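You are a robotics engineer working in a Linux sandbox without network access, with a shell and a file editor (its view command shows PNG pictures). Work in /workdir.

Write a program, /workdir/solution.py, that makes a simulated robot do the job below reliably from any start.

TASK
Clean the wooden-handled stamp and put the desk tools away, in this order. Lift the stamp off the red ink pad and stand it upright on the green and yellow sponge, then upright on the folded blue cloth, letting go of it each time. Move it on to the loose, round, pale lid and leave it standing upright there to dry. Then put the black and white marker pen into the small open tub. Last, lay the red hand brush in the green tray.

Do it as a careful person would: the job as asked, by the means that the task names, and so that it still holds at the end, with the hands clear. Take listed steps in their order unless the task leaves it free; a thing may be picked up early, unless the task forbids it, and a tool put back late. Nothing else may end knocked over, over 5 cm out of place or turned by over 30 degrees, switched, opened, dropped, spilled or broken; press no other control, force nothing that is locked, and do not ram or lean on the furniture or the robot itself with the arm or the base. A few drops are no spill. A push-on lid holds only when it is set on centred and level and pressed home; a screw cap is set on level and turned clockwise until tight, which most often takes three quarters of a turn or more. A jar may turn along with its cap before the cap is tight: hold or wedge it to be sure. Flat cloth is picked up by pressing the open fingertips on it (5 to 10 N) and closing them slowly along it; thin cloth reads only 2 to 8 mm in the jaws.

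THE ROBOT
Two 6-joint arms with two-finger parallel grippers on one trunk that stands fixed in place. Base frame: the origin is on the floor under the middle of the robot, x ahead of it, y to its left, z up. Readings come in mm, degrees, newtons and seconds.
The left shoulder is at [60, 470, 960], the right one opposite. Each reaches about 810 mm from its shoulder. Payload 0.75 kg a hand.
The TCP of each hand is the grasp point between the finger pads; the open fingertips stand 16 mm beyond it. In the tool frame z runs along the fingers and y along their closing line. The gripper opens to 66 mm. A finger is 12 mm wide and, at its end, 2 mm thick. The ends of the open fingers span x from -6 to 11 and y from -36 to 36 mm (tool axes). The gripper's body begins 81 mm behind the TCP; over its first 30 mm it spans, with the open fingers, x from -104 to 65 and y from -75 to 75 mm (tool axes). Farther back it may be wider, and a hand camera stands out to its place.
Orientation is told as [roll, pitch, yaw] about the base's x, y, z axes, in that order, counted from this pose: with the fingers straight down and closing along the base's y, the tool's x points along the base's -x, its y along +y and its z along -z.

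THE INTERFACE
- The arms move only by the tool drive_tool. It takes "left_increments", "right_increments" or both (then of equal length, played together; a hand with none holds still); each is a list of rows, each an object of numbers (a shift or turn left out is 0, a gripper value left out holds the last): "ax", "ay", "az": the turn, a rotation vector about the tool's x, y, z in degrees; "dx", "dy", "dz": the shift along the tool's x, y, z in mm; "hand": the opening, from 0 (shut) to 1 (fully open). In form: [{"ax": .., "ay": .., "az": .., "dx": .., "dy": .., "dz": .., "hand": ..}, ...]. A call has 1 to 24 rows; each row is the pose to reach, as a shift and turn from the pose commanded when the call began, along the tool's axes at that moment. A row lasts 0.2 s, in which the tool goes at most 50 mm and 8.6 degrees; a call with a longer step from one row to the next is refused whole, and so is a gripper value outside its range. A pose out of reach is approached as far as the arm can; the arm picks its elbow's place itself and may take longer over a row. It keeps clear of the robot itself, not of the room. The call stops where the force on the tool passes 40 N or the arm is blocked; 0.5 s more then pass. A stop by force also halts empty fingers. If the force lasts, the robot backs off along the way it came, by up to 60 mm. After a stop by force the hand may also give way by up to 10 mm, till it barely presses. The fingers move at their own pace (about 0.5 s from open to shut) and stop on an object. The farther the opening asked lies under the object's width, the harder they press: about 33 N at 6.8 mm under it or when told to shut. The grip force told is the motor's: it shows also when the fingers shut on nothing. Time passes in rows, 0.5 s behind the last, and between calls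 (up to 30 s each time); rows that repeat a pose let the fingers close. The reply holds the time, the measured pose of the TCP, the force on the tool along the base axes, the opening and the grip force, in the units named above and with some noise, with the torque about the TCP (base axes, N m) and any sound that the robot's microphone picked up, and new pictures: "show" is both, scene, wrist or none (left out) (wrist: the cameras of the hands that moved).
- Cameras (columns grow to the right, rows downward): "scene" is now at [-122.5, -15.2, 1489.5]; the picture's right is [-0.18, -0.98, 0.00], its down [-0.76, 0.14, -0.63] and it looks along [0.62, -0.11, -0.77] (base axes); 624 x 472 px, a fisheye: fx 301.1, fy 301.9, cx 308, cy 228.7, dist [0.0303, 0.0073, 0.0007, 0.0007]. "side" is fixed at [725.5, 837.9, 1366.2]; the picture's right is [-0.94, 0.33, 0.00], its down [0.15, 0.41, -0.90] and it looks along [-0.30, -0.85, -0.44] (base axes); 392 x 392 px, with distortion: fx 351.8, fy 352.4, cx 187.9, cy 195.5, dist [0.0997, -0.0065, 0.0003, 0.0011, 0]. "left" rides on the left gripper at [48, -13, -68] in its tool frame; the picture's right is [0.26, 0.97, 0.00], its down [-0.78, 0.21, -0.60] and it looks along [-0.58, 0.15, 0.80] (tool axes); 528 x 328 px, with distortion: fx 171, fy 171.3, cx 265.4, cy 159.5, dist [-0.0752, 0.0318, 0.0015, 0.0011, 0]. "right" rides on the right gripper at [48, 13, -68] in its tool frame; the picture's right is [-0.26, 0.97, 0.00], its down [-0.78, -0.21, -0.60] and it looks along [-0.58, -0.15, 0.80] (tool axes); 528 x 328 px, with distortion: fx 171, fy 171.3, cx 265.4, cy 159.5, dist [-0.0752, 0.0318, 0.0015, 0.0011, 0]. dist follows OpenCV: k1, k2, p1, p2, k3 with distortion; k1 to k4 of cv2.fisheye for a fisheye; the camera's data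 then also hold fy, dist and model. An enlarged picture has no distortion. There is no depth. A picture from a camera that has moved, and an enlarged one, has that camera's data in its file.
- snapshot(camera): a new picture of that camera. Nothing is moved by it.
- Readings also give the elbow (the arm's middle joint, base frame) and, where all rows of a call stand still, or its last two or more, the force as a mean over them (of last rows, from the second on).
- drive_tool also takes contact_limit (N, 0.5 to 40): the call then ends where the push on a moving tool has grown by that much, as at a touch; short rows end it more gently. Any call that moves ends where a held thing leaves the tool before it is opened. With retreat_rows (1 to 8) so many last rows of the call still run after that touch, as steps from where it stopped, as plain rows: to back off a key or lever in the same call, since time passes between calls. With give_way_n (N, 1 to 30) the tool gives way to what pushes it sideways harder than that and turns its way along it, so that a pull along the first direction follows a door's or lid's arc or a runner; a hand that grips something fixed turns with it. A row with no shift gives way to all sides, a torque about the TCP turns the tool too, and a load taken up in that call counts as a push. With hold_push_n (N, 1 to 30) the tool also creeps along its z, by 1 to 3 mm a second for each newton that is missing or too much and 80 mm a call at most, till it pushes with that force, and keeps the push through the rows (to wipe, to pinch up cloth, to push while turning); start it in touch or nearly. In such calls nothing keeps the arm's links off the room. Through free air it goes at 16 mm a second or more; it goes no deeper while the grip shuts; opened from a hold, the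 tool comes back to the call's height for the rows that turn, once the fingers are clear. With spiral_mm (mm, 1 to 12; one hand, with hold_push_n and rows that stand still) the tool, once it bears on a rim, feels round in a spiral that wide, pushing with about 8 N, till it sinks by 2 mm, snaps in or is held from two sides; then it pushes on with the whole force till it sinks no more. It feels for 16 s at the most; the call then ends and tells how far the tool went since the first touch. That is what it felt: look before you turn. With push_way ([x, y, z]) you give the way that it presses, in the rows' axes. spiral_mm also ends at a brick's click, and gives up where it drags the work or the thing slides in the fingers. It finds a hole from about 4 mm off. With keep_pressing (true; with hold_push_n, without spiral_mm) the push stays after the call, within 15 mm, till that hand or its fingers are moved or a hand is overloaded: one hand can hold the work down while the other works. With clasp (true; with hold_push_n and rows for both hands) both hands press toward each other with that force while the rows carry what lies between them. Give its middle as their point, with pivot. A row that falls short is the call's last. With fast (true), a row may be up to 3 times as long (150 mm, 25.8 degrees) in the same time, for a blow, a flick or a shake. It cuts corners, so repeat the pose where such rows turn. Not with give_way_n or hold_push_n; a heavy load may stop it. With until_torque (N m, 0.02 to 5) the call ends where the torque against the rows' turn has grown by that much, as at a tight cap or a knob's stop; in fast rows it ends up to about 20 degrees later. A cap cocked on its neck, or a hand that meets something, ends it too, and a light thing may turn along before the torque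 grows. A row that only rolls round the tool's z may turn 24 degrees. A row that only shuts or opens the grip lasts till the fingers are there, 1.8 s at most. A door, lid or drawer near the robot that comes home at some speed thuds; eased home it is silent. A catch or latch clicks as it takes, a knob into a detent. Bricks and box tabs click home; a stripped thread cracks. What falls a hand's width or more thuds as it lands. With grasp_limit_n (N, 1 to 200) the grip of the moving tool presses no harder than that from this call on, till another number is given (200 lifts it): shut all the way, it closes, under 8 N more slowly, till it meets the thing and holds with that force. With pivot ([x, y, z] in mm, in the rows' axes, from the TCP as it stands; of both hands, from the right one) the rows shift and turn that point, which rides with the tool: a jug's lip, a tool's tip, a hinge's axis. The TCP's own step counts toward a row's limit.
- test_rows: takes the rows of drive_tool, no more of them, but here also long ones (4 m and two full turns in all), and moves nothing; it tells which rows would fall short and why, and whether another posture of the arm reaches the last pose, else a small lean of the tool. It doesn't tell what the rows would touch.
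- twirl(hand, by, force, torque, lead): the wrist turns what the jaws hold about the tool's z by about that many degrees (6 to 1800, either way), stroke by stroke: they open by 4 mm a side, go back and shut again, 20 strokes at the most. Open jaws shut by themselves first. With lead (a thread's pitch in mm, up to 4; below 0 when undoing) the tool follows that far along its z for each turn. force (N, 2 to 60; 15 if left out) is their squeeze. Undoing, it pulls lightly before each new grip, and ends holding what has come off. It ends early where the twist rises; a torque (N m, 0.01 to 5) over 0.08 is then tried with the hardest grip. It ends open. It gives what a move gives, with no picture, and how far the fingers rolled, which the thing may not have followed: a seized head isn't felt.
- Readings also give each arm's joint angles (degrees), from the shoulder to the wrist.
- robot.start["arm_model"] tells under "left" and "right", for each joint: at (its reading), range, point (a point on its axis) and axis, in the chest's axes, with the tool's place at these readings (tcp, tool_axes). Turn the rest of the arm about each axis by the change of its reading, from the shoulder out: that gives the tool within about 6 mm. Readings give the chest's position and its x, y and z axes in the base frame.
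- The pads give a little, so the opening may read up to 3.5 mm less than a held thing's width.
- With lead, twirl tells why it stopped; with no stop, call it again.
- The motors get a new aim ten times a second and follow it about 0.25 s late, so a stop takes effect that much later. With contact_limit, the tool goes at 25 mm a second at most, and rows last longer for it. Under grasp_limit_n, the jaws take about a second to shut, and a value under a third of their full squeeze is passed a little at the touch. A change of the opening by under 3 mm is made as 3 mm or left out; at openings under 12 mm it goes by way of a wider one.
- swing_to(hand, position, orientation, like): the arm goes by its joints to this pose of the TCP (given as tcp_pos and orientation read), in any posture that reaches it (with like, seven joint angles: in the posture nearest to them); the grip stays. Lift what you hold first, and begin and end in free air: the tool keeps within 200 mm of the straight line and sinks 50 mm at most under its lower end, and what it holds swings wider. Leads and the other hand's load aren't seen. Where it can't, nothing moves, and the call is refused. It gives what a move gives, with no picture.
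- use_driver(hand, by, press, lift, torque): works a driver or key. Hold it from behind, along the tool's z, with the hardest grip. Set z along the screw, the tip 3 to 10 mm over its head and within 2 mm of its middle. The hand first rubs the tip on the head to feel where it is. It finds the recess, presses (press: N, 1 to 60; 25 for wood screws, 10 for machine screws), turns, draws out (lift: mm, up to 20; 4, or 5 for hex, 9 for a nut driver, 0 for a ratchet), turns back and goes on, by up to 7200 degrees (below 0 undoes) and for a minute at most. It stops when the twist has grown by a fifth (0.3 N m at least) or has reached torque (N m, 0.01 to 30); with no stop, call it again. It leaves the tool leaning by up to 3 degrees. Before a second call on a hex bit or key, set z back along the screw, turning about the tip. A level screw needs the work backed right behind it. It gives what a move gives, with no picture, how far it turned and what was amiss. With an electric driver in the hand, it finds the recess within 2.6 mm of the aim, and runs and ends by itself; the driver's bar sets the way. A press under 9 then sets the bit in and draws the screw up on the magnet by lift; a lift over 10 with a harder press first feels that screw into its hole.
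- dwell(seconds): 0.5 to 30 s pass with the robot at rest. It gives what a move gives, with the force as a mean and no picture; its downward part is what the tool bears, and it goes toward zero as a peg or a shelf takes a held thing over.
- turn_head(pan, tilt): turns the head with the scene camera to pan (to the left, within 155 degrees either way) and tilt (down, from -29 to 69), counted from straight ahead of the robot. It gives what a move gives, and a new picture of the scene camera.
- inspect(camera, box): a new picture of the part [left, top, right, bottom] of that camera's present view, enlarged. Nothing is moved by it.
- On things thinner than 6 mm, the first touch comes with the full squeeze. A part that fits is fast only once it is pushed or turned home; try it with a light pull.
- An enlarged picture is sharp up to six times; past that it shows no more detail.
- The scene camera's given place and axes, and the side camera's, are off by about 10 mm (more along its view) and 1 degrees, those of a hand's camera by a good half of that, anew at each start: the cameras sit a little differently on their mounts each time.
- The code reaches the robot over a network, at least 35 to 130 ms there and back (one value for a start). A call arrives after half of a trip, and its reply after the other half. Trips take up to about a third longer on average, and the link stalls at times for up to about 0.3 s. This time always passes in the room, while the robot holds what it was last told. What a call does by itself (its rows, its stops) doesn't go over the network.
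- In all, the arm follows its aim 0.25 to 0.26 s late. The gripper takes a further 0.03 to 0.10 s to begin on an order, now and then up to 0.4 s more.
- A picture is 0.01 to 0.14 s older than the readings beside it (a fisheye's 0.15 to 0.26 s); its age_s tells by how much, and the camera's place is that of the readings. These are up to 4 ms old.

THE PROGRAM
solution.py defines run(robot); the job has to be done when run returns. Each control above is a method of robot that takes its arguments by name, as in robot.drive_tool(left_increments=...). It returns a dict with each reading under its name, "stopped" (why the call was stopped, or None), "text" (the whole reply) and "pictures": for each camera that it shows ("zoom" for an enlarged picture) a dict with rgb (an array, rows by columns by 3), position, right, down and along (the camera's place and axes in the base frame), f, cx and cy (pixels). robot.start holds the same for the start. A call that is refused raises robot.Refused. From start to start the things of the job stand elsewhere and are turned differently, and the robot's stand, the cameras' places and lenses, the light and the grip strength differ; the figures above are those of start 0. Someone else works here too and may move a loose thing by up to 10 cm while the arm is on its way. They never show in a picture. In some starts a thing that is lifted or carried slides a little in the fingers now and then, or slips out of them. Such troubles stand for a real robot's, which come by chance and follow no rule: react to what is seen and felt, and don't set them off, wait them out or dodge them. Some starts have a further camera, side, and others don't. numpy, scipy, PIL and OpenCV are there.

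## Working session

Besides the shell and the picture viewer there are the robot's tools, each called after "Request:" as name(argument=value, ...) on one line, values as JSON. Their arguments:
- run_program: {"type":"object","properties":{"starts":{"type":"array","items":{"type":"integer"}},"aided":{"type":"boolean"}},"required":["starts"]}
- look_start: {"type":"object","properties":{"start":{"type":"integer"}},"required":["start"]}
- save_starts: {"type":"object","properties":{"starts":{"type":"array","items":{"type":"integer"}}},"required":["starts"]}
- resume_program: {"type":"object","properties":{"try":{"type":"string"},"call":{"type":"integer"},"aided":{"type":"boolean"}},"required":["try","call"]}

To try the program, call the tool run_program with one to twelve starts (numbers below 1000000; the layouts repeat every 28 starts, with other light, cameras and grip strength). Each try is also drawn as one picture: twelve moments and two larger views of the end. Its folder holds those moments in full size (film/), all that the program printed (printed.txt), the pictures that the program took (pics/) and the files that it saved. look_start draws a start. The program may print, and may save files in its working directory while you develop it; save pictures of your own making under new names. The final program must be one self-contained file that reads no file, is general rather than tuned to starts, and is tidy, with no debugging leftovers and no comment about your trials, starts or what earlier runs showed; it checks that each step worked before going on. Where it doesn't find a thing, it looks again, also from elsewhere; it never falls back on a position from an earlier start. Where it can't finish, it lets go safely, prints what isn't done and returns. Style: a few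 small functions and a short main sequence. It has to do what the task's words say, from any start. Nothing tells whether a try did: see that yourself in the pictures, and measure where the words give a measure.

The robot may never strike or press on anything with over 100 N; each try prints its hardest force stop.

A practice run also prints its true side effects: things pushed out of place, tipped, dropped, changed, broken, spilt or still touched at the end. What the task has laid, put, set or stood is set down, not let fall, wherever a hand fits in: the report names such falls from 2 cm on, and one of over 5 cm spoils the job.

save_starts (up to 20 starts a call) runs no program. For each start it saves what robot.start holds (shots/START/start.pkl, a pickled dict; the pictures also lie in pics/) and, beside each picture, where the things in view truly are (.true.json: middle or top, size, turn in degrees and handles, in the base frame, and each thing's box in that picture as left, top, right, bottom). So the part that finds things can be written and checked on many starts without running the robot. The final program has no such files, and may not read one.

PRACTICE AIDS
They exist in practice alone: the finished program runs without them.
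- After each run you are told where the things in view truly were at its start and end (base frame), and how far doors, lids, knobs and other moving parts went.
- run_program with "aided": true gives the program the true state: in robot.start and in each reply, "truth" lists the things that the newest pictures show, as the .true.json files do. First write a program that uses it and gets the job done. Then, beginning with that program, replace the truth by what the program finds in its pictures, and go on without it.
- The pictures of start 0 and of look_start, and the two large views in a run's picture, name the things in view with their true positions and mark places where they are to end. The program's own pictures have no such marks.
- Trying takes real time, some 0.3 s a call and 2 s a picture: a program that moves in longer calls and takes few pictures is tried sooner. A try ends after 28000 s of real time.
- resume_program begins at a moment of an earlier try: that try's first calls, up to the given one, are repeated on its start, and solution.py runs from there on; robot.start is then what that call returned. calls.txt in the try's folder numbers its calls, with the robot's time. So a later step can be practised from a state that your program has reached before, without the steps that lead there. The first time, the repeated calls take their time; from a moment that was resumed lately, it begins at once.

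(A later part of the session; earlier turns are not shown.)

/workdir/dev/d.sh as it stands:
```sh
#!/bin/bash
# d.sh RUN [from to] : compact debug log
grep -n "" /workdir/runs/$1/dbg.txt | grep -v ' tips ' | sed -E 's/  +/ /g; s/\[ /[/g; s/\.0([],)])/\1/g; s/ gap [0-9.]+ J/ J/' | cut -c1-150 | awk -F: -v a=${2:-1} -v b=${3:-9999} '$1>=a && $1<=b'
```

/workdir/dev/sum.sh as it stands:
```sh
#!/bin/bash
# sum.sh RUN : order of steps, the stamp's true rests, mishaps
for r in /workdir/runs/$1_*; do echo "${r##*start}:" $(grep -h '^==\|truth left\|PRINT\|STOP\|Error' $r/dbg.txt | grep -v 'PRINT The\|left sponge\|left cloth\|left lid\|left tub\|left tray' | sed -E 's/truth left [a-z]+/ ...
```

```bash
cd /workdir; dev/sum.sh 033 | cut -c1-420; dev/d.sh 033_start199 | sed -n '/== pen/,/nowhere/p' | grep -v 'm#.*\(approach\|park\|rise\)' | head -90
```

```text
196: sponge L; [637 351 931] -76 0;cloth L; STOP stopped in row 4 left hand: the held thing L the tool; the com;PRINT stamp to cloth: the stamp is not in the hand;cloth L; [733 166 919] -88 0;lid L; [442 132 908] -104 0;tub L; [559 17 918] -79 57;tray R; [623 -243 903] -93 0;PRINT Done.;
197: sponge L; [558 191 931] -62 0;cloth L; [455 -7 919] -83 0;lid R; [291 -36 908] -71 0;tub R; [390 -181 918] 67 47;tray R; [467 -483 903] 103 0;PRINT Done.;
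198: sponge L; [522 146 931] -65 0;cloth L; [540 -29 919] -76 0;lid R; [297 -69 908] -60 0;tub R; [453 -257 918] -141 51;tray R; [431 -563 903] -96 0;PRINT Done.;
199: sponge L; [566 182 931] -61 0;cloth L; [561 -9 919] -76 0;lid R; [291 -54 908] -57 0;tub R; [519 -151 869] 28 12;tub R; [566 -191 869] -145 18;PRINT pen to tub: the tub is nowhere to be seen;PRINT pen to tub: the tub is nowhere to be seen;PRINT pen to tub: the tub is nowhere to be seen;PRINT pen to tub: the tub is nowhere to be seen;PRINT Not done: pen to tub brush to tray;
200: sponge L; [571 167 931] -63 0;cloth L; [504 -26 919] -80 0;lid R; [291 -51 908] -65 0;tub R; [446 -182 918] -129 51;tray R; [458 -455 903] 88 0;PRINT Done.;
202: sponge L; [290 298 931] -67 0;cloth L; [481 138 919] -70 0;lid L; [253 20 908] -98 0;tub R; [348 -125 918] 70 47;tray R; [487 -314 903] 0 0;PRINT Done.;
204: sponge L; [732 357 931] -75 0;cloth L; [659 150 919] -94 0;lid L; [445 135 908] -107 0;tub R; [439 39 918] 75 50;tray R; [562 -300 882] 109 90;PRINT Done.;
206: sponge L; [504 268 931] -72 0;cloth L; [503 91 919] -88 0;lid L; [339 57 908] -102 0;tub R; [441 -72 918] 75 46;tray R; [458 -311 903] -93 0;PRINT Done.;
207: sponge L; [432 290 931] -66 0;cloth L; [498 78 919] -82 0;lid L; [294 52 908] -101 0;tub R; [415 -78 918] 72 46;tray R; [483 -377 903] 105 0;PRINT Done.;
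208: sponge L; [595 259 931] -67 0;cloth L; [601 83 919] -81 0;lid L; [344 54 908] -98 0;tub R; [531 -68 918] -114 53;tray R; [482 -445 903] 87 0;PRINT Done.;
209: sponge L; [464 90 931] -72 0;cloth L; [510 -84 919] -78 0;lid R; [294 -141 908] -66 0;tub R; [499 -235 918] 57 47;tray R; [447 -551 903] 98 0;PRINT Done.;
213: sponge L; [519 176 931] -63 0;cloth L; [557 -61 919] -79 0;lid R; [290 -73 908] -59 0;tub R; [461 -223 918] 61 47;tray R; [456 -465 903] -87 0;PRINT Done.;
172:== pen tub right
173: options [(12, 'r', 0), (10, 'r', 1)]
177: fit#122 hand:pen 0.89 ([285, -196, 855], 23) [-0.1 1.2 -4.7] ([268, -188, 869], 21, 0)
181: fit#125 hand:pen 0.93 ([275, -194, 859], 23) [-9. 1.9 4.7] ([268, -188, 869], 21, 0)
182: grip 38 gap 38.1
183: m#127 go<pick r t=167 [319 -174 911] e [4.1 3.1 4.7] [1 0 0] F [3 2 6] J [49 12 104 0 63 25]
184: m#128 go<pick r t=168 [314 -177 905] e [-0.7 -0.2 -0.9] [0 0 0] F [2 3 7] J [49 12 105 0 63 26]
185: m#129 pick<transfer r t=171 [313 -177 885] e [0. 0. 0.] [0 0 0] F [3 2 7] J [49 14 107 0 59 26]
186: m#130 pick<transfer r t=174 [314 -176 875] e [0. 0. 0.] [0 0 0] F [1 0 6] J [49 15 108 0 58 26]
187: m#131 pick<transfer r t=177 [314 -176 875] e [0. 0. 0.] [0 0 0] F [3 2 12] J [49 15 108 0 58 26]
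188: m#132 pick<transfer r t=178 [314 -176 875] e [0. 0. -3.] [0 0 0] F [-1 -4 4] J [49 15 108 0 58 26]
189: grip 0 gap 19.0
190: truth grasped pen ([268, -190, 869], 19, 1)
193: truth lifted pen ([265, -192, 1022], 21, 3)
195: m#137 go<line_up r t=187 [584 -187 1113] e [-4. -0.3 16.4] [1 -1 0] F [-5 -2 3] J [19 16 79 52 38 -62]
196: m#138 go<line_up r t=188 [591 -187 1078] e [2.5 0.1 1.9] [0 0 0] F [4 0 6] J [19 18 82 57 35 -69]
197: fit#139 tub 0.57 ([571, -215, 860], -1) ([539, -206, 894], -124, 0)
198: fit#139 held:pen 0.16 ([654, -213, 1022], 59) [56.1 -18.8 -0.8] [5. -6. 0.] ([588, -205, 1043], 41, 66)
200: m#141 go<line_up r t=191 [530 -162 1091] e [5.1 1.2 -7.5] [0 0 0] F [18 8 2] J [26 11 86 35 38 -45]
201: m#142 go<line_up r t=192 [525 -163 1078] e [-0.5 0.3 -0.7] [-1 0 0] F [19 8 3] J [26 10 89 37 36 -48]
202: fit#143 tub 0.56 ([571, -215, 860], -2) ([539, -206, 894], -124, 0)
203: fit#143 held:pen 0.12 ([608, -189, 1021], 66) [25.3 5.8 0.7] [2. -6. 1.] ([516, -183, 1044], 44, 57)
205: m#145 go<line_up r t=194 [501 -163 1108] e [1.7 -0.1 7.8] [1 -1 0] F [16 7 2] J [28 6 87 27 42 -37]
206: m#146 go<line_up r t=195 [496 -163 1085] e [-3.7 0.3 5.5] [0 0 0] F [12 5 6] J [29 6 90 28 40 -39]
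207: m#147 go<line_up r t=196 [497 -163 1086] e [-2.6 0.5 6.4] [0 -1 0] F [1 1 4] J [28 6 91 29 39 -39]
208: m#148 go<line_up r t=197 [498 -164 1085] e [-1. -0.9 4.9] [0 0 0] F [-2 0 4] J [28 7 91 29 39 -39]
209: m#149 go<line_up r t=198 [500 -164 1079] e [0.5 -0.5 -0.8] [0 0 0] F [-6 -1 0] J [28 7 91 29 39 -39]
210: fit#150 tub 0.47 ([571, -214, 860], -1) ([539, -206, 894], -124, 0)
211: fit#150 held:pen 0.05 ([575, -186, 1024], 72) [-6. 7. 3.8] [3. -6. 1.] ([488, -184, 1046], 45, 53)
212: truth hover pen ([488, -184, 1046], 45, 53)
213: m#151 go<put r t=201 [500 -163 1010] e [1.5 -0.2 3.1] [0 0 0] F [3 1 7] J [28 10 100 40 29 -52]
214: m#152 go<put r t=203 [498 -161 985] e [-0.5 1.2 -0.3] [0 0 1] F [3 1 6] J [28 12 102 46 26 -59]
215: truth down pen ([490, -185, 951], 45, 52)
216: dz -0.3
217: fit#153 tub 0.45 ([572, -214, 860], 0) ([539, -206, 894], -124, 0)
218: grip 50.7 gap 50.7
219: m#155 let_go<put r t=206 [476 -194 1035] e [1.5 1.1 -20.3] [-1 2 0] F [7 6 -4] J [26 3 104 37 35 -50]
220: grip 66 gap 66.0
222: truth left pen ([519, -151, 869], 28, 12)
223: truth left tub ([540, -207, 894], -125, 0)
225: fit#160 tub 0.58 ([572, -215, 860], 2) ([540, -207, 894], -125, 0)
226: pen in tub 0.00
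227: fit#162 tub 0.59 ([572, -215, 860], 2) ([540, -207, 894], -125, 0)
228: fit#163 pen 0.58 ([551, -154, 864], 28) ([519, -151, 869], 28, 12)
229: options [(906, 'l', 0), (913, 'l', 1), (142, 'r', 0), (207, 'r', 1)]
230:== pen tub right
231: options [(142, 'r', 0), (207, 'r', 1)]
235: fit#168 hand:pen 0.61 ([524, -160, 858], 28) [-27. -5.6 -6.4] ([519, -151, 869], 28, 12)
239: fit#171 hand:pen 0.05 ([519, -156, 858], 29) [-4.3 3.6 1. ] ([519, -151, 869], 28, 12)
240: grip 38 gap 37.7
241: m#173 go<pick r t=235 [481 -176 911] e [-0.3 0.9 4.7] [0 0 0] F [19 11 1] J [35 35 67 0 78 -174]
242: m#174 go<pick r t=236 [481 -176 907] e [-0.2 0.8 1.4] [0 0 0] F [17 12 2] J [35 35 68 0 77 -174]
243: m#175 pick<transfer r t=239 [483 -174 887] e [0. 0. 0.] [0 0 0] F [5 3 6] J [35 35 72 0 71 -174]
244: m#176 pick<transfer r t=242 [483 -174 880] e [0. 0. 0.] [0 0 0] F [2 1 10] J [35 35 72 0 70 -174]
245: m#177 pick<transfer r t=245 [483 -174 880] e [0. 0. 0.] [0 0 0] F [0 -1 9] J [35 35 72 0 70 -174]
246: m#178 pick<transfer r t=246 [483 -174 880] e [0. 0. -3.] [0 0 0] F [-5 -3 4] J [35 35 72 0 70 -174]
247: grip 0 gap 18.7
248: truth grasped pen ([521, -153, 869], 27, 13)
251: truth lifted pen ([491, -170, 1013], 28, 12)
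253: m#184 go<line_up r t=263 [554 -198 1117] e [-4.4 -3.2 22.6] [1 -2 0] F [7 2 5] J [19 10 86 51 39 -63]
254: m#185 go<line_up r t=264 [560 -198 1079] e [0.9 -3.2 4.7] [0 0 -1] F [3 0 7] J [19 12 90 54 36 -67]
255: m#186 go<line_up r t=266 [559 -194 1072] e [0.1 0.1 -2.1] [0 0 0] F [-4 -1 1] J [19 13 90 55 35 -68]
256: fit#187 tub 0.00 None ([524, -188, 1089], 68, 62)
257: fit#187 held:pen 0.51 ([621, -220, 1019], -131) [34.2 -24. 0.1] [3. -1. -1.] ([558, -210, 1037], -137, 66)
259: m#189 go<line_up r t=268 [530 -167 1088] e [3.3 2.8 -5.7] [-1 0 0] F [19 6 3] J [25 10 89 42 36 -52]
260: m#190 go<line_up r t=269 [526 -168 1073] e [-0.8 1.2 -0.8] [0 0 0] F [19 8 3] J [25 10 93 46 33 -57]
261: fit#191 tub -0.36 ([777, -254, 860], 0) ([490, -160, 1090], 66, 59)
262: fit#191 held:pen 0.51 ([581, -199, 1020], -129) [-5.2 -3.4 -0.4] [7. -6. 1.] ([523, -185, 1037], -136, 63)
264: m#193 go<line_up r t=271 [532 -164 1114] e [-3. -3.6 21.7] [1 -2 0] F [-18 -9 -10] J [26 12 77 26 47 -37]
265: m#194 go<line_up r t=272 [536 -160 1078] e [0.9 -0.3 6.1] [0 0 0] F [-1 0 4] J [26 14 80 28 44 -40]
266: m#195 go<line_up r t=273 [535 -159 1072] e [-0.1 0.9 0.3] [0 0 0] F [3 1 6] J [27 15 80 28 44 -40]
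267: fit#196 tub -0.44 ([756, -223, 860], -3) ([498, -148, 1090], 65, 49)
268: fit#196 held:pen 0.75 ([581, -189, 1022], -123) [-6. 5.8 -0.1] [-3. -0. 1.] ([525, -178, 1038], -133, 54)
270: m#198 go<line_up r t=276 [540 -163 1087] e [1.3 2.7 -5.6] [0 1 0] F [6 3 2] J [26 15 78 29 46 -39]
271: m#199 go<line_up r t=277 [541 -164 1069] e [2.5 1.5 -3.3] [0 0 0] F [17 10 5] J [25 15 82 32 42 -44]
272: fit#200 tub -0.39 ([779, -239, 860], 0) ([504, -153, 1087], 64, 51)
273: fit#200 held:pen 0.73 ([591, -195, 1018], -122) [3.4 -1.9 0. ] [1. -1. 0.] ([533, -182, 1034], -134, 56)
275: m#202 go<line_up r t=279 [536 -165 1092] e [1. -2.6 0.2] [0 0 0] F [0 -1 -10] J [26 14 79 27 46 -39]
276: m#203 go<line_up r t=280 [535 -162 1083] e [0.2 0.7 11. ] [0 -1 0] F [17 8 5] J [26 14 81 29 43 -40]
277: m#204 go<line_up r t=281 [534 -162 1077] e [-1. 1.1 4.9] [1 -1 0] F [3 2 0] J [26 14 82 30 42 -41]
278: m#205 go<line_up r t=282 [533 -162 1075] e [-1.9 0.3 3.4] [0 0 0] F [-3 -1 -1] J [26 14 82 30 43 -41]
279: fit#206 tub -0.42 ([771, -234, 860], 0) ([496, -151, 1093], 65, 50)
280: fit#206 held:pen 0.73 ([579, -193, 1025], -122) [-3.5 1.3 -0. ] [-0. 0. -0.] ([524, -181, 1041], -133, 55)
281: truth hover pen ([524, -181, 1041], -133, 55)
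282: m#207 go<put r t=284 [538 -164 1008] e [0.1 -0. 8.7] [0 -1 0] F [3 2 6] J [26 17 91 39 33 -54]
283: m#208 go<put r t=287 [539 -164 977] e [0.2 -0.1 0.3] [0 0 0] F [3 0 6] J [26 19 94 45 29 -59]
284: truth down pen ([533, -184, 942], -135, 55)
285: dz 0.3
286: fit#209 tub 0.10 ([667, -174, 860], -5) ([505, -154, 994], 63, 50)
287: grip 50.4 gap 50.3
```

```bash
cd /workdir && cat dev/build.sh && wc -l dev/main.py && sed -n 1,420p dev/main.py
```

```text
#!/bin/bash
cd /workdir/dev
if [ "$1" = final ]; then grep -v '#DBG' main.py > ../solution.py; else cat main.py dbg.py > ../solution.py; fi
python3 -c "import ast;ast.parse(open('/workdir/solution.py').read())" && wc -l ../solution.py
824 dev/main.py
"""Clean the stamp on the sponge and the cloth, stand it on the lid, and put the pen and the brush away.

Things are found by fitting their outlines to colour masks. The scene camera surveys the desk, lines
a held thing up with its place and checks the outcome; the hand cameras guide the grasps.
Lengths are in mm, angles in degrees, places in the base frame.
"""
from collections import namedtuple
from itertools import dropwhile, product

import cv2
import numpy as np
from scipy.spatial.transform import Rotation

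DESK = 860.0
UP = np.array([0.0, 0.0, 1.0])
FINGERS_DOWN = np.diag([-1.0, 1.0, -1.0])
Pose = namedtuple("Pose", "p R")


class Mishap(Exception):
    """A step did not work out, but may be tried again."""


# ---------------------------------------------------------------- geometry

def turn(x=0.0, y=0.0, z=0.0):
    return Rotation.from_rotvec([x, y, z], degrees=True).as_matrix()


def bearing(v):
    return np.degrees(np.arctan2(v[1], v[0]))


def slant(v):
    """The angle between a direction and straight up."""
    return np.degrees(np.arctan2(np.hypot(v[0], v[1]), v[2]))


def wrap(angle):
    return (angle + 180) % 360 - 180


def facing(heading, tilt=0.0):
    """Tool axes with the fingers swung from straight down toward a heading."""
    return turn(z=heading) @ turn(y=-tilt) @ FINGERS_DOWN


def heading_of(tool):
    return bearing(tool.R[:, 1]) - 90


def placed(points, pose):
    return np.asarray(points) @ pose.R.T + pose.p


def relative(pose, frame):
    return Pose((pose.p - frame.p) @ frame.R, frame.R.T @ pose.R)


def shifted(pose, by):
    return Pose(pose.p + by, pose.R)


def at_height(pose, height):
    return Pose(np.r_[pose.p[:2], height], pose.R)


def apart(a, b):
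    """The level distance between two poses."""
    return np.hypot(*(a.p - b.p)[:2])


def is_upright(pose):
    return abs(pose.R[2, 2]) > 0.8


# ---------------------------------------------------------------- shapes

def lathe(*profile):
    """Points of a round upright part, from (height, radius) pairs."""
    a = np.radians(np.arange(7.5, 360, 15))
    return np.vstack([np.c_[r * np.cos(a), r * np.sin(a), np.full(len(a), z)] for z, r in profile])


def rod(*profile):
    """Points of a round part that lies along x, from (x, radius) pairs."""
    return lathe(*profile)[:, ::-1] + [0, 0, 9]


def slab(length, width, low, high, corner=1.0):
    """Points of a box with rounded upright edges."""
    ring = lathe((low, corner), (high, corner))
    return ring + np.sign(ring) * [length / 2 - corner, width / 2 - corner, 0]


def bar(*sections):
    """Points of a part along x with blunt corners, from (x, half width, low, high) sections."""
    return np.array([(x, side * w * k, z) for x, w, low, high in sections for side in (-1, 1)
                     for k, z in ((0.7, low), (1, low + 3), (1, high - 3), (0.7, high))])


# A shape is a list of coloured convex parts over its origin; a part without colour only hides edges.
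# hidden_by names the colours that may cover it, band is the step of the search, yaws are the turns to try.
Shape = namedtuple("Shape", "parts hidden_by band yaws")
SHAPES = {
    "core": Shape([("wood", lathe((0, 15.5), (62, 15.5))), (None, lathe((56, 17), (64, 17)))], ["dark"], 4, [0]),
    "stamp": Shape([("wood", slab(60, 28, 4, 18, 2)), (None, slab(54, 27, -2, 12)), ("wood", lathe((18, 7.5), (37, 6.6))),
                    ("wood", lathe((37, 6.6), (56, 15), (62, 15.6), (71, 14), (78, 7.5)))], ["dark"], 4, range(0, 360, 15)),
    "pen": Shape([("pale", rod((-59, 7.3), (19, 7.3)) + 1.5 * UP), ("sooty", rod((19, 9), (66, 9))), ("sooty", rod((-66, 8), (-59, 8)))],
                 ["red"], 5, range(0, 360, 8)),
    "brush": Shape([("red", bar((-130, 13, 50, 58), (-60, 18, 50, 65), (22, 16, 50, 68))),
                    ("red", bar((0, 11, 57, 72), (130, 12, 62, 78), (142, 6, 64, 77)))], ["dark"], 8, range(0, 360, 6)),
    "sponge": Shape([("moss", slab(90, 60, 29, 32, 9))], ["dark", "wood"], 7, range(0, 180, 12)),
    "cloth": Shape([("blue", slab(146, 146, 4, 20, 10))], ["dark", "wood"], 15, range(0, 90, 10)),
    "tub": Shape([("pale", lathe((2, 36), (67, 41)))], ["dark", "red"], 7, [0]),
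    "lid": Shape([("pale", lathe((6, 45), (9, 45)))], ["dark", "wood"], 6, [0]),
    "tray": Shape([("green", slab(331, 171, 0, 40))], ["dark", "red", "wood"], 12, range(0, 180, 6)),
}
LOOKALIKES = {"lid": "tub", "stamp": "core"}  # the tub's mouth, and the brown core of a roll of labels
UPRIGHT = Pose(np.zeros(3), np.eye(3))
FALLEN = {"stamp": [Pose(20 * UP, turn(x=95))], "brush": [Pose(18 * UP, turn(x=90)), Pose(18 * UP, turn(x=-90))]}
# A fallen stamp shows its label and its sole, so only its handle counts.
LYING = {**SHAPES, "stamp": Shape([*SHAPES["stamp"].parts[:1:-1], (None, slab(62, 32, 0, 21))], ["dark"], 4, range(0, 360, 15))}
# In the hand's shade the pen's barrel has the colour of the desk.
HELD = {**SHAPES, "pen": Shape([(None, SHAPES["pen"].parts[0][1]), *SHAPES["pen"].parts[1:]], [], 4, [0])}
# What shows of the pen when it leans on the tub's rim, over the tub's origin.
LEANING = Pose(np.array([24.0, 0.0, 52.0]), turn(y=-47) @ turn(z=180))
PEN_IN_TUB = Shape([*((colour, placed(points, LEANING)) for colour, points in HELD["pen"].parts), (None, lathe((0, 41), (67, 43)))],
                   [], 4, range(0, 360, 6))
FINGERTIP = np.array([(x * width, y, z) for z, width, ys in ((16, 4.5, (33.5, 34.7)), (-4, 8.9, (34.3, 45))) for x in (-1, 1) for y in ys])
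FINGERTIPS = Shape([("dark", FINGERTIP), ("dark", FINGERTIP * [1, -1, 1])], [], 2.5, [0])


def middle_of(shape):
    return np.vstack([points for _, points in shape.parts]).mean(0)


# ---------------------------------------------------------------- seeing

OTHER, HIDDEN, OWN = range(3)
VOTES = np.array([[-1, -0.7, -1], [0, 0, 0], [1, 0.3, -0.3]])  # by what lies inside and outside an outline


def colours(rgb):
    """Masks of the things' colours, judged against the colour of the desk top."""
    log = np.log(cv2.GaussianBlur(rgb.astype(np.float32), (0, 0), 0.9) + 4)
    tone = np.dstack([log[..., 0] - log[..., 1], log[..., 2] - log[..., 1], log[..., 1]])
    tint = np.maximum(abs(tone[..., 0] - 0.05) / 0.17, abs(tone[..., 1] + 0.15) / 0.25)
    grey = tone[tint <= max(1, tint.min())]
    desk = np.median(grey[grey[:, 2] > np.percentile(grey[:, 2], 92) - 0.45], axis=0)
    r, b, light = np.moveaxis(tone - desk, 2, 0)
    dark = (light < -1.0) & (abs(r) < 0.3) & (b > -0.4) | (light + np.maximum(r, b) < -1.8) & (r > 0)
    masks = {"wood": (r > 0.1) & (r < 0.62) & (b < -0.22) & (b > -0.35 - 2.6 * r) & ~dark,
             "red": (r > 0.45) & (b > -0.45) | (r > 0.8),
             "moss": (r < -0.22) & (b < 0.1) & (b > 1.2 * r - 0.1) & ~dark,
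             "green": (r < -0.18) & (b < 1.2 * r - 0.1),
             "blue": (r < -0.22) & (b > 0.22),
             "pale": (b - r > 0.055) & (b < 0.28) & (b > -0.08) & (r < 0.01) & ~dark,
             "sooty": cv2.morphologyEx(np.uint8((light < -0.75) & (abs(r) < 0.3) & (b > -0.25)), cv2.MORPH_CLOSE, np.ones((5, 5))),
             "dark": dark}
    return {name: cv2.morphologyEx(mask.astype(np.uint8), cv2.MORPH_OPEN, np.ones((3, 3))) for name, mask in masks.items()}


class View:
    """An undistorted picture with its camera and its colour masks."""

    def __init__(self, picture):
        self.eye, self.f, along = picture["position"], picture["f"], picture["along"]
        self.K = np.array([self.f * picture["right"] + picture["cx"] * along, self.f * picture["down"] + picture["cy"] * along, along])
        self.masks = colours(picture["rgb"])
        self.rgb, self.id = picture["rgb"], picture.get("id")  #DBG

    def project(self, points):
        h = (points - self.eye) @ self.K.T
        return h[..., :2] / np.maximum(h[..., 2:], 5)

    def scale(self, points):
        """Pixels per mm at these points."""
        return self.f / np.maximum((points - self.eye) @ self.K[2], 40)

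    def spots(self, colour, height):
        """Where the pixels of a colour lie if they are at this height."""
        pixels = 4 * np.argwhere(self.masks[colour][::4, ::4])[:, ::-1]
        rays = np.c_[pixels, np.ones(len(pixels))] @ np.linalg.inv(self.K).T
        return self.eye + rays * (height - self.eye[2]) / np.minimum(rays[:, 2:], -0.02)

    def blank(self, shape, pose):
        """Take a known thing out of its colour's mask."""
        colour, points = shape.parts[0]
        cv2.fillConvexPoly(self.masks[colour], cv2.convexHull(self.project(placed(points, pose)).astype(np.int32)), 0)

    def share(self, shape, pose):
        """How much of a shape's outline lies within the picture."""
        pixels = self.project(self.outline(shape, pose, 100)[0])
        return ((pixels > 0) & (pixels < self.masks["dark"].shape[::-1])).all(1).mean()

    def evidence(self, shape):
        """For each part of a shape, whether a pixel has its colour, may hide it, or is something else."""
        cover = sum((self.masks[colour] for colour in shape.hidden_by), 0 * self.masks["dark"])
        hidden = cv2.dilate(cover, np.ones((7, 7))) > 0
        layers = np.array([np.where(self.masks.get(colour, 0), OWN, hidden) for colour, _ in shape.parts], np.uint8)
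        layers[:, [0, -1]] = layers[:, :, [0, -1]] = HIDDEN
        return layers

    def outline(self, shape, pose, count):
        """Points along a shape's silhouette, their normals in the picture, and the parts they belong to."""
        rims, samples = [], []
        for _, points in shape.parts:
            world = placed(points, pose)
            rim = world[cv2.convexHull(self.project(world).astype(np.float32), returnPoints=False)[:, 0]]
            edges = self.project(np.roll(rim, -1, axis=0)) - self.project(rim)
            lengths = np.linalg.norm(edges, axis=1) + 1e-9
            rims.append((rim, lengths, edges[:, ::-1] * [1, -1] / lengths[:, None]))
        spacing = sum(lengths.sum() for _, lengths, _ in rims) / count
        for part, (rim, lengths, normals) in enumerate(rims):
            if shape.parts[part][0]:
                at = np.interp(np.arange(0, lengths.sum(), spacing), np.r_[0, lengths.cumsum()], range(len(rim) + 1))
                i = at.astype(int) % len(rim)
                samples.append(np.c_[rim[i] + (at % 1)[:, None] * (np.roll(rim, -1, axis=0) - rim)[i], normals[i], 0 * i + part])
        samples = np.vstack(samples)
        for rim, _, normals in rims:
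            outside = self.project(samples[:, :3]) @ normals.T - (self.project(rim) * normals).sum(1)
            samples = samples[outside.max(1) > -0.1]
        return samples[:, :3], samples[:, 3:5], samples[:, 5].astype(int)


def read(layers, parts, pixels):
    columns, rows = np.moveaxis(np.rint(pixels).astype(int), -1, 0)
    return layers[parts, np.clip(rows, 0, layers.shape[1] - 1), np.clip(columns, 0, layers.shape[2] - 1)]


def votes(view, layers, outline, band, shifts):
    """How well an outline, shifted in each of these ways, parts a thing's colour from the rest (1 at best)."""
    points, normals, parts = outline
    pixels, across = view.project(points + shifts[:, None]), normals * band * view.scale(points)[:, None]
    return VOTES[read(layers, parts, pixels - across), read(layers, parts, pixels + across)].sum(1) / (len(points) + 5)


def refine(view, layers, shape, pose, leeway):
    """Pull a shape's outline on to the colour edges near it; returns the score and the pose."""
    middle, x, leeway = middle_of(shape), np.zeros(6), np.array(leeway, float)

    def moved(by):
        rotation = turn(*by[3:] * leeway[3:]) @ pose.R
        return Pose(pose.p + by[:3] * leeway[:3] + (pose.R - rotation) @ middle, rotation)

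    for reach in np.geomspace(2 * shape.band, 2.5, 10):
        points, normals, parts = view.outline(shape, moved(x), 300)
        own, scale, steps = (points - moved(x).p) @ moved(x).R, view.scale(points), np.linspace(-reach, reach, 41)
        lines = read(layers, parts, view.project(points) + steps[:, None, None] * scale[:, None] * normals)
        edges = np.where((lines[:-1] == OWN) & (lines[1:] == OTHER), steps[:-1, None] + reach / 40, 1e3)
        gaps = edges[abs(edges).argmin(0), range(len(points))]
        nudged = np.array([view.project(placed(own, moved(x + 0.01 * unit))) for unit in np.eye(6)])
        slopes = ((nudged - view.project(points)) * normals).sum(2) / scale / 0.01
        weights = 2 * np.maximum(1 - (gaps / reach) ** 2, 0) ** 2 / reach ** 2
        x += np.linalg.solve(slopes * weights @ slopes.T + np.eye(6), slopes @ (weights * gaps) - x)
    return votes(view, layers, view.outline(shape, moved(x), 300), shape.band / 2 + 0.5, np.zeros((1, 3)))[0], moved(x)


def best(findings):
    return max(findings, key=lambda finding: finding[0], default=(0.0, None))


def fit(view, shape, guesses, reach, leeway):
    """The score and pose of a shape's best fit within reach (level, upright) of any of the guesses.

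    leeway tells how far it may then still be off, along and about the base axes."""
    steps = [np.arange(-(span // shape.band), span // shape.band + 1) * shape.band for span in (reach[0], *reach)]
    layers, shifts, rough = view.evidence(shape), np.array(list(product(*steps))), []
    for guess in guesses:
        scores = votes(view, layers, view.outline(shape, guess, 100), shape.band, shifts)
        rough.append((scores.max(), shifted(guess, shifts[scores.argmax()])))
    rough.sort(key=lambda finding: -finding[0])
    return best(refine(view, layers, shape, pose, leeway) for _, pose in rough[:5])


def leeway_of(pose, level, upright, lean):
    return (level, level, upright, lean, lean, 10) if is_upright(pose) else (level, level, upright, 12, 12, 10)


def search(view, name, point, radius, upright=0.1, lean=0.01):
    """Fit a thing wherever its colour shows around a point of the level that it rests on, however it lies."""
    findings = []
    for posture in [UPRIGHT, *FALLEN.get(name, [])]:
        shape = SHAPES[name] if posture is UPRIGHT else LYING[name]
        middle = placed(middle_of(shape), posture)
        spots = view.spots(shape.parts[0][0], point[2] + middle[2]) - point
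        cells, counts = np.unique(np.round(spots[np.hypot(*spots.T[:2]) < radius] / 80) * [80, 80, 0], axis=0, return_counts=True)
        guesses = [Pose(point + cell + posture.p - turn(z=yaw) @ middle * [1, 1, 0], turn(z=yaw) @ posture.R)
                   for cell in cells[counts > 5] for yaw in shape.yaws]
        score, pose = fit(view, shape, guesses, (44, 0), leeway_of(posture, 20, upright, lean))
        findings.append((score - 0.1 * (posture is not UPRIGHT), pose))
        if findings[0][0] > 0.5:
            break
    return best(findings)


# ---------------------------------------------------------------- moving

class Arm:
    """One arm. It moves on arcs about its shoulder and makes up for its friction by moving again."""

    REACH = 580  # from the shoulder to the wrist, which lies 200 behind the TCP

    def __init__(self, robot, side, sign, resting_azimuth):
        self.robot, self.side, self.sign, self.reading = robot, side, sign, robot.start
        self.shoulder = np.array([60.0, 470.0 * sign, 960.0])
        self.rest = self.from_polar([resting_azimuth, 255, 200, 0, 0, 0])
        self.mount = (0.22, np.zeros(3))  # score and size of the hand camera's shift on its mount
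        self.taken_at = None  # the tool's pose where it took up what it holds

    @property
    def pose(self):
        angles = self.reading[self.side + "_orientation"]
        return Pose(np.array(self.reading[self.side + "_tcp_pos"]), Rotation.from_euler("xyz", angles, degrees=True).as_matrix() @ FINGERS_DOWN)

    @property
    def gap(self):
        return self.reading[self.side + "_finger_gap"]

    def azimuth(self, point):
        return bearing(point - self.shoulder)

    def stretch(self, pose):
        return np.linalg.norm(pose.p - 200 * pose.R[:, 2] - self.shoulder)

    def pointing(self, point, tilt):
        """Tool axes that face away from the shoulder; askew at tilts where the wrist could come straight and lock."""
        return facing(self.azimuth(point) - 18 * self.sign * (tilt > 45), tilt)

    def to_polar(self, pose):
        """Azimuth, radius and height from the shoulder, then the tool's lean and roll as the arm sees them."""
        offset, axes = pose.p - self.shoulder, turn(z=-self.azimuth(pose.p)) @ pose.R @ FINGERS_DOWN
        lean = Rotation.align_vectors([axes[:, 2]], [UP])[0]
        return np.r_[bearing(offset), np.hypot(*offset[:2]), offset[2], lean.as_rotvec(degrees=True)[:2], bearing(lean.inv().apply(axes[:, 0]))]

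    def from_polar(self, q):
        return Pose(self.shoulder + turn(z=q[0]) @ [q[1], 0, q[2]], turn(z=q[0]) @ turn(q[3], q[4]) @ turn(z=q[5]) @ FINGERS_DOWN)

    def within_reach(self, pose, drop=0):
        """The pose, leant outward about a point so far below the TCP if the arm is too short for it."""
        axis = np.cross(turn(z=self.azimuth(pose.p))[:, 0], UP)
        leans = [turn(*angle * axis) for angle in range(40)]
        leant = [Pose(pose.p + drop * (lean[:, 2] - UP), lean @ pose.R) for lean in leans]
        return next((option for option in leant if self.stretch(option) < self.REACH), leant[-1])

    def drive(self, rows, **options):
        self.reading = self.robot.drive_tool(**{self.side + "_increments": rows}, **options)
        return self.reading["stopped"]

    def move(self, goal, step=30, **options):
        """Go to a pose; returns why the arm stopped early, if it did."""
        origin = self.pose
        start, end = self.to_polar(origin), self.to_polar(self.within_reach(goal))
        probe = [self.from_polar(q) for q in np.linspace(start, end, 11)]
        hops = [relative(b, a) for a, b in zip(probe, probe[1:])]
        count = 10 * max(max(np.linalg.norm(hop.p) / step, np.degrees(Rotation.from_matrix(hop.R).magnitude()) / 6) for hop in hops)
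        path = [self.from_polar(q) for q in [*np.linspace(start, end, int(count) + 2)[1:], end]]
        while path:
            hops = [relative(pose, origin) for pose in path[:24]]
            rows = [[*hop.p, *Rotation.from_matrix(hop.R).as_rotvec(degrees=True)] for hop in hops]
            stopped = self.drive([dict(zip(("dx", "dy", "dz", "ax", "ay", "az"), map(float, row))) for row in rows], **options)
            if stopped:
                log("   STOP", stopped[:110])  #DBG
                log_move(self, goal)  #DBG
                return stopped
            origin, path = path[:24][-1], path[24:]
        log_move(self, goal)  #DBG

    def go(self, goal, tolerance=40, step=30):
        """Move through free air until the tool is near enough to a pose."""
        for _ in range(4):
            stopped = self.move(goal, step)
            if stopped:
                raise Mishap(stopped)
            if np.linalg.norm(self.pose.p - goal.p) < tolerance:
                break
        if np.linalg.norm(self.pose.p - goal.p) > 40:
            raise Mishap("the arm did not get to its goal")

    def rise(self, height):
        """Lift the tool, drawing it in where the elbow would come too straight."""
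        for _ in range(3):
            if self.pose.p[2] < height - 15:
                goal = at_height(self.pose, height)
                excess = max(self.stretch(goal) - max(self.stretch(self.pose), 550), 0)
                self.move(shifted(goal, turn(z=self.azimuth(goal.p)) @ [-excess, 0, 0]))

    def park(self):
        if np.linalg.norm(self.pose.p - self.rest.p) > 60:
            self.rise(1070)
            self.move(self.rest, step=45)

    def touch_down(self):
        """Creep straight down till something bears the tool."""
        for _ in range(6):
            before = self.pose.p[2]
            self.drive([{}] * 12, hold_push_n=4, push_way=(-self.pose.R[2]).tolist())
            log_move(self, self.pose)  #DBG
            if before - self.pose.p[2] < 3:
                break

    def grip(self, opening):
        self.drive([{"hand": opening / 66}] * 2)
        log("   grip", opening, "gap", self.gap)  #DBG

    def look(self):
        """A view from the hand camera, whose true place is worked out from the open fingertips."""
        view = View(self.robot.inspect(camera=self.side, box=[100, 0, 428, 328])["pictures"]["zoom"])
        score, tips = fit(view, FINGERTIPS, [self.pose], (16, 18), (10, 10, 18, 1, 1, 1))
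        log_fit("tips", view, FINGERTIPS, score, tips, np.round(-relative(tips, self.pose).p, 1))  #DBG
        self.mount = best([self.mount, (score, -relative(tips, self.pose).p)])
        view.eye = view.eye + self.pose.R @ self.mount[1]
        return view


# ---------------------------------------------------------------- the desk and its things

class Desk:
    """Keeps track of where the things are."""
```

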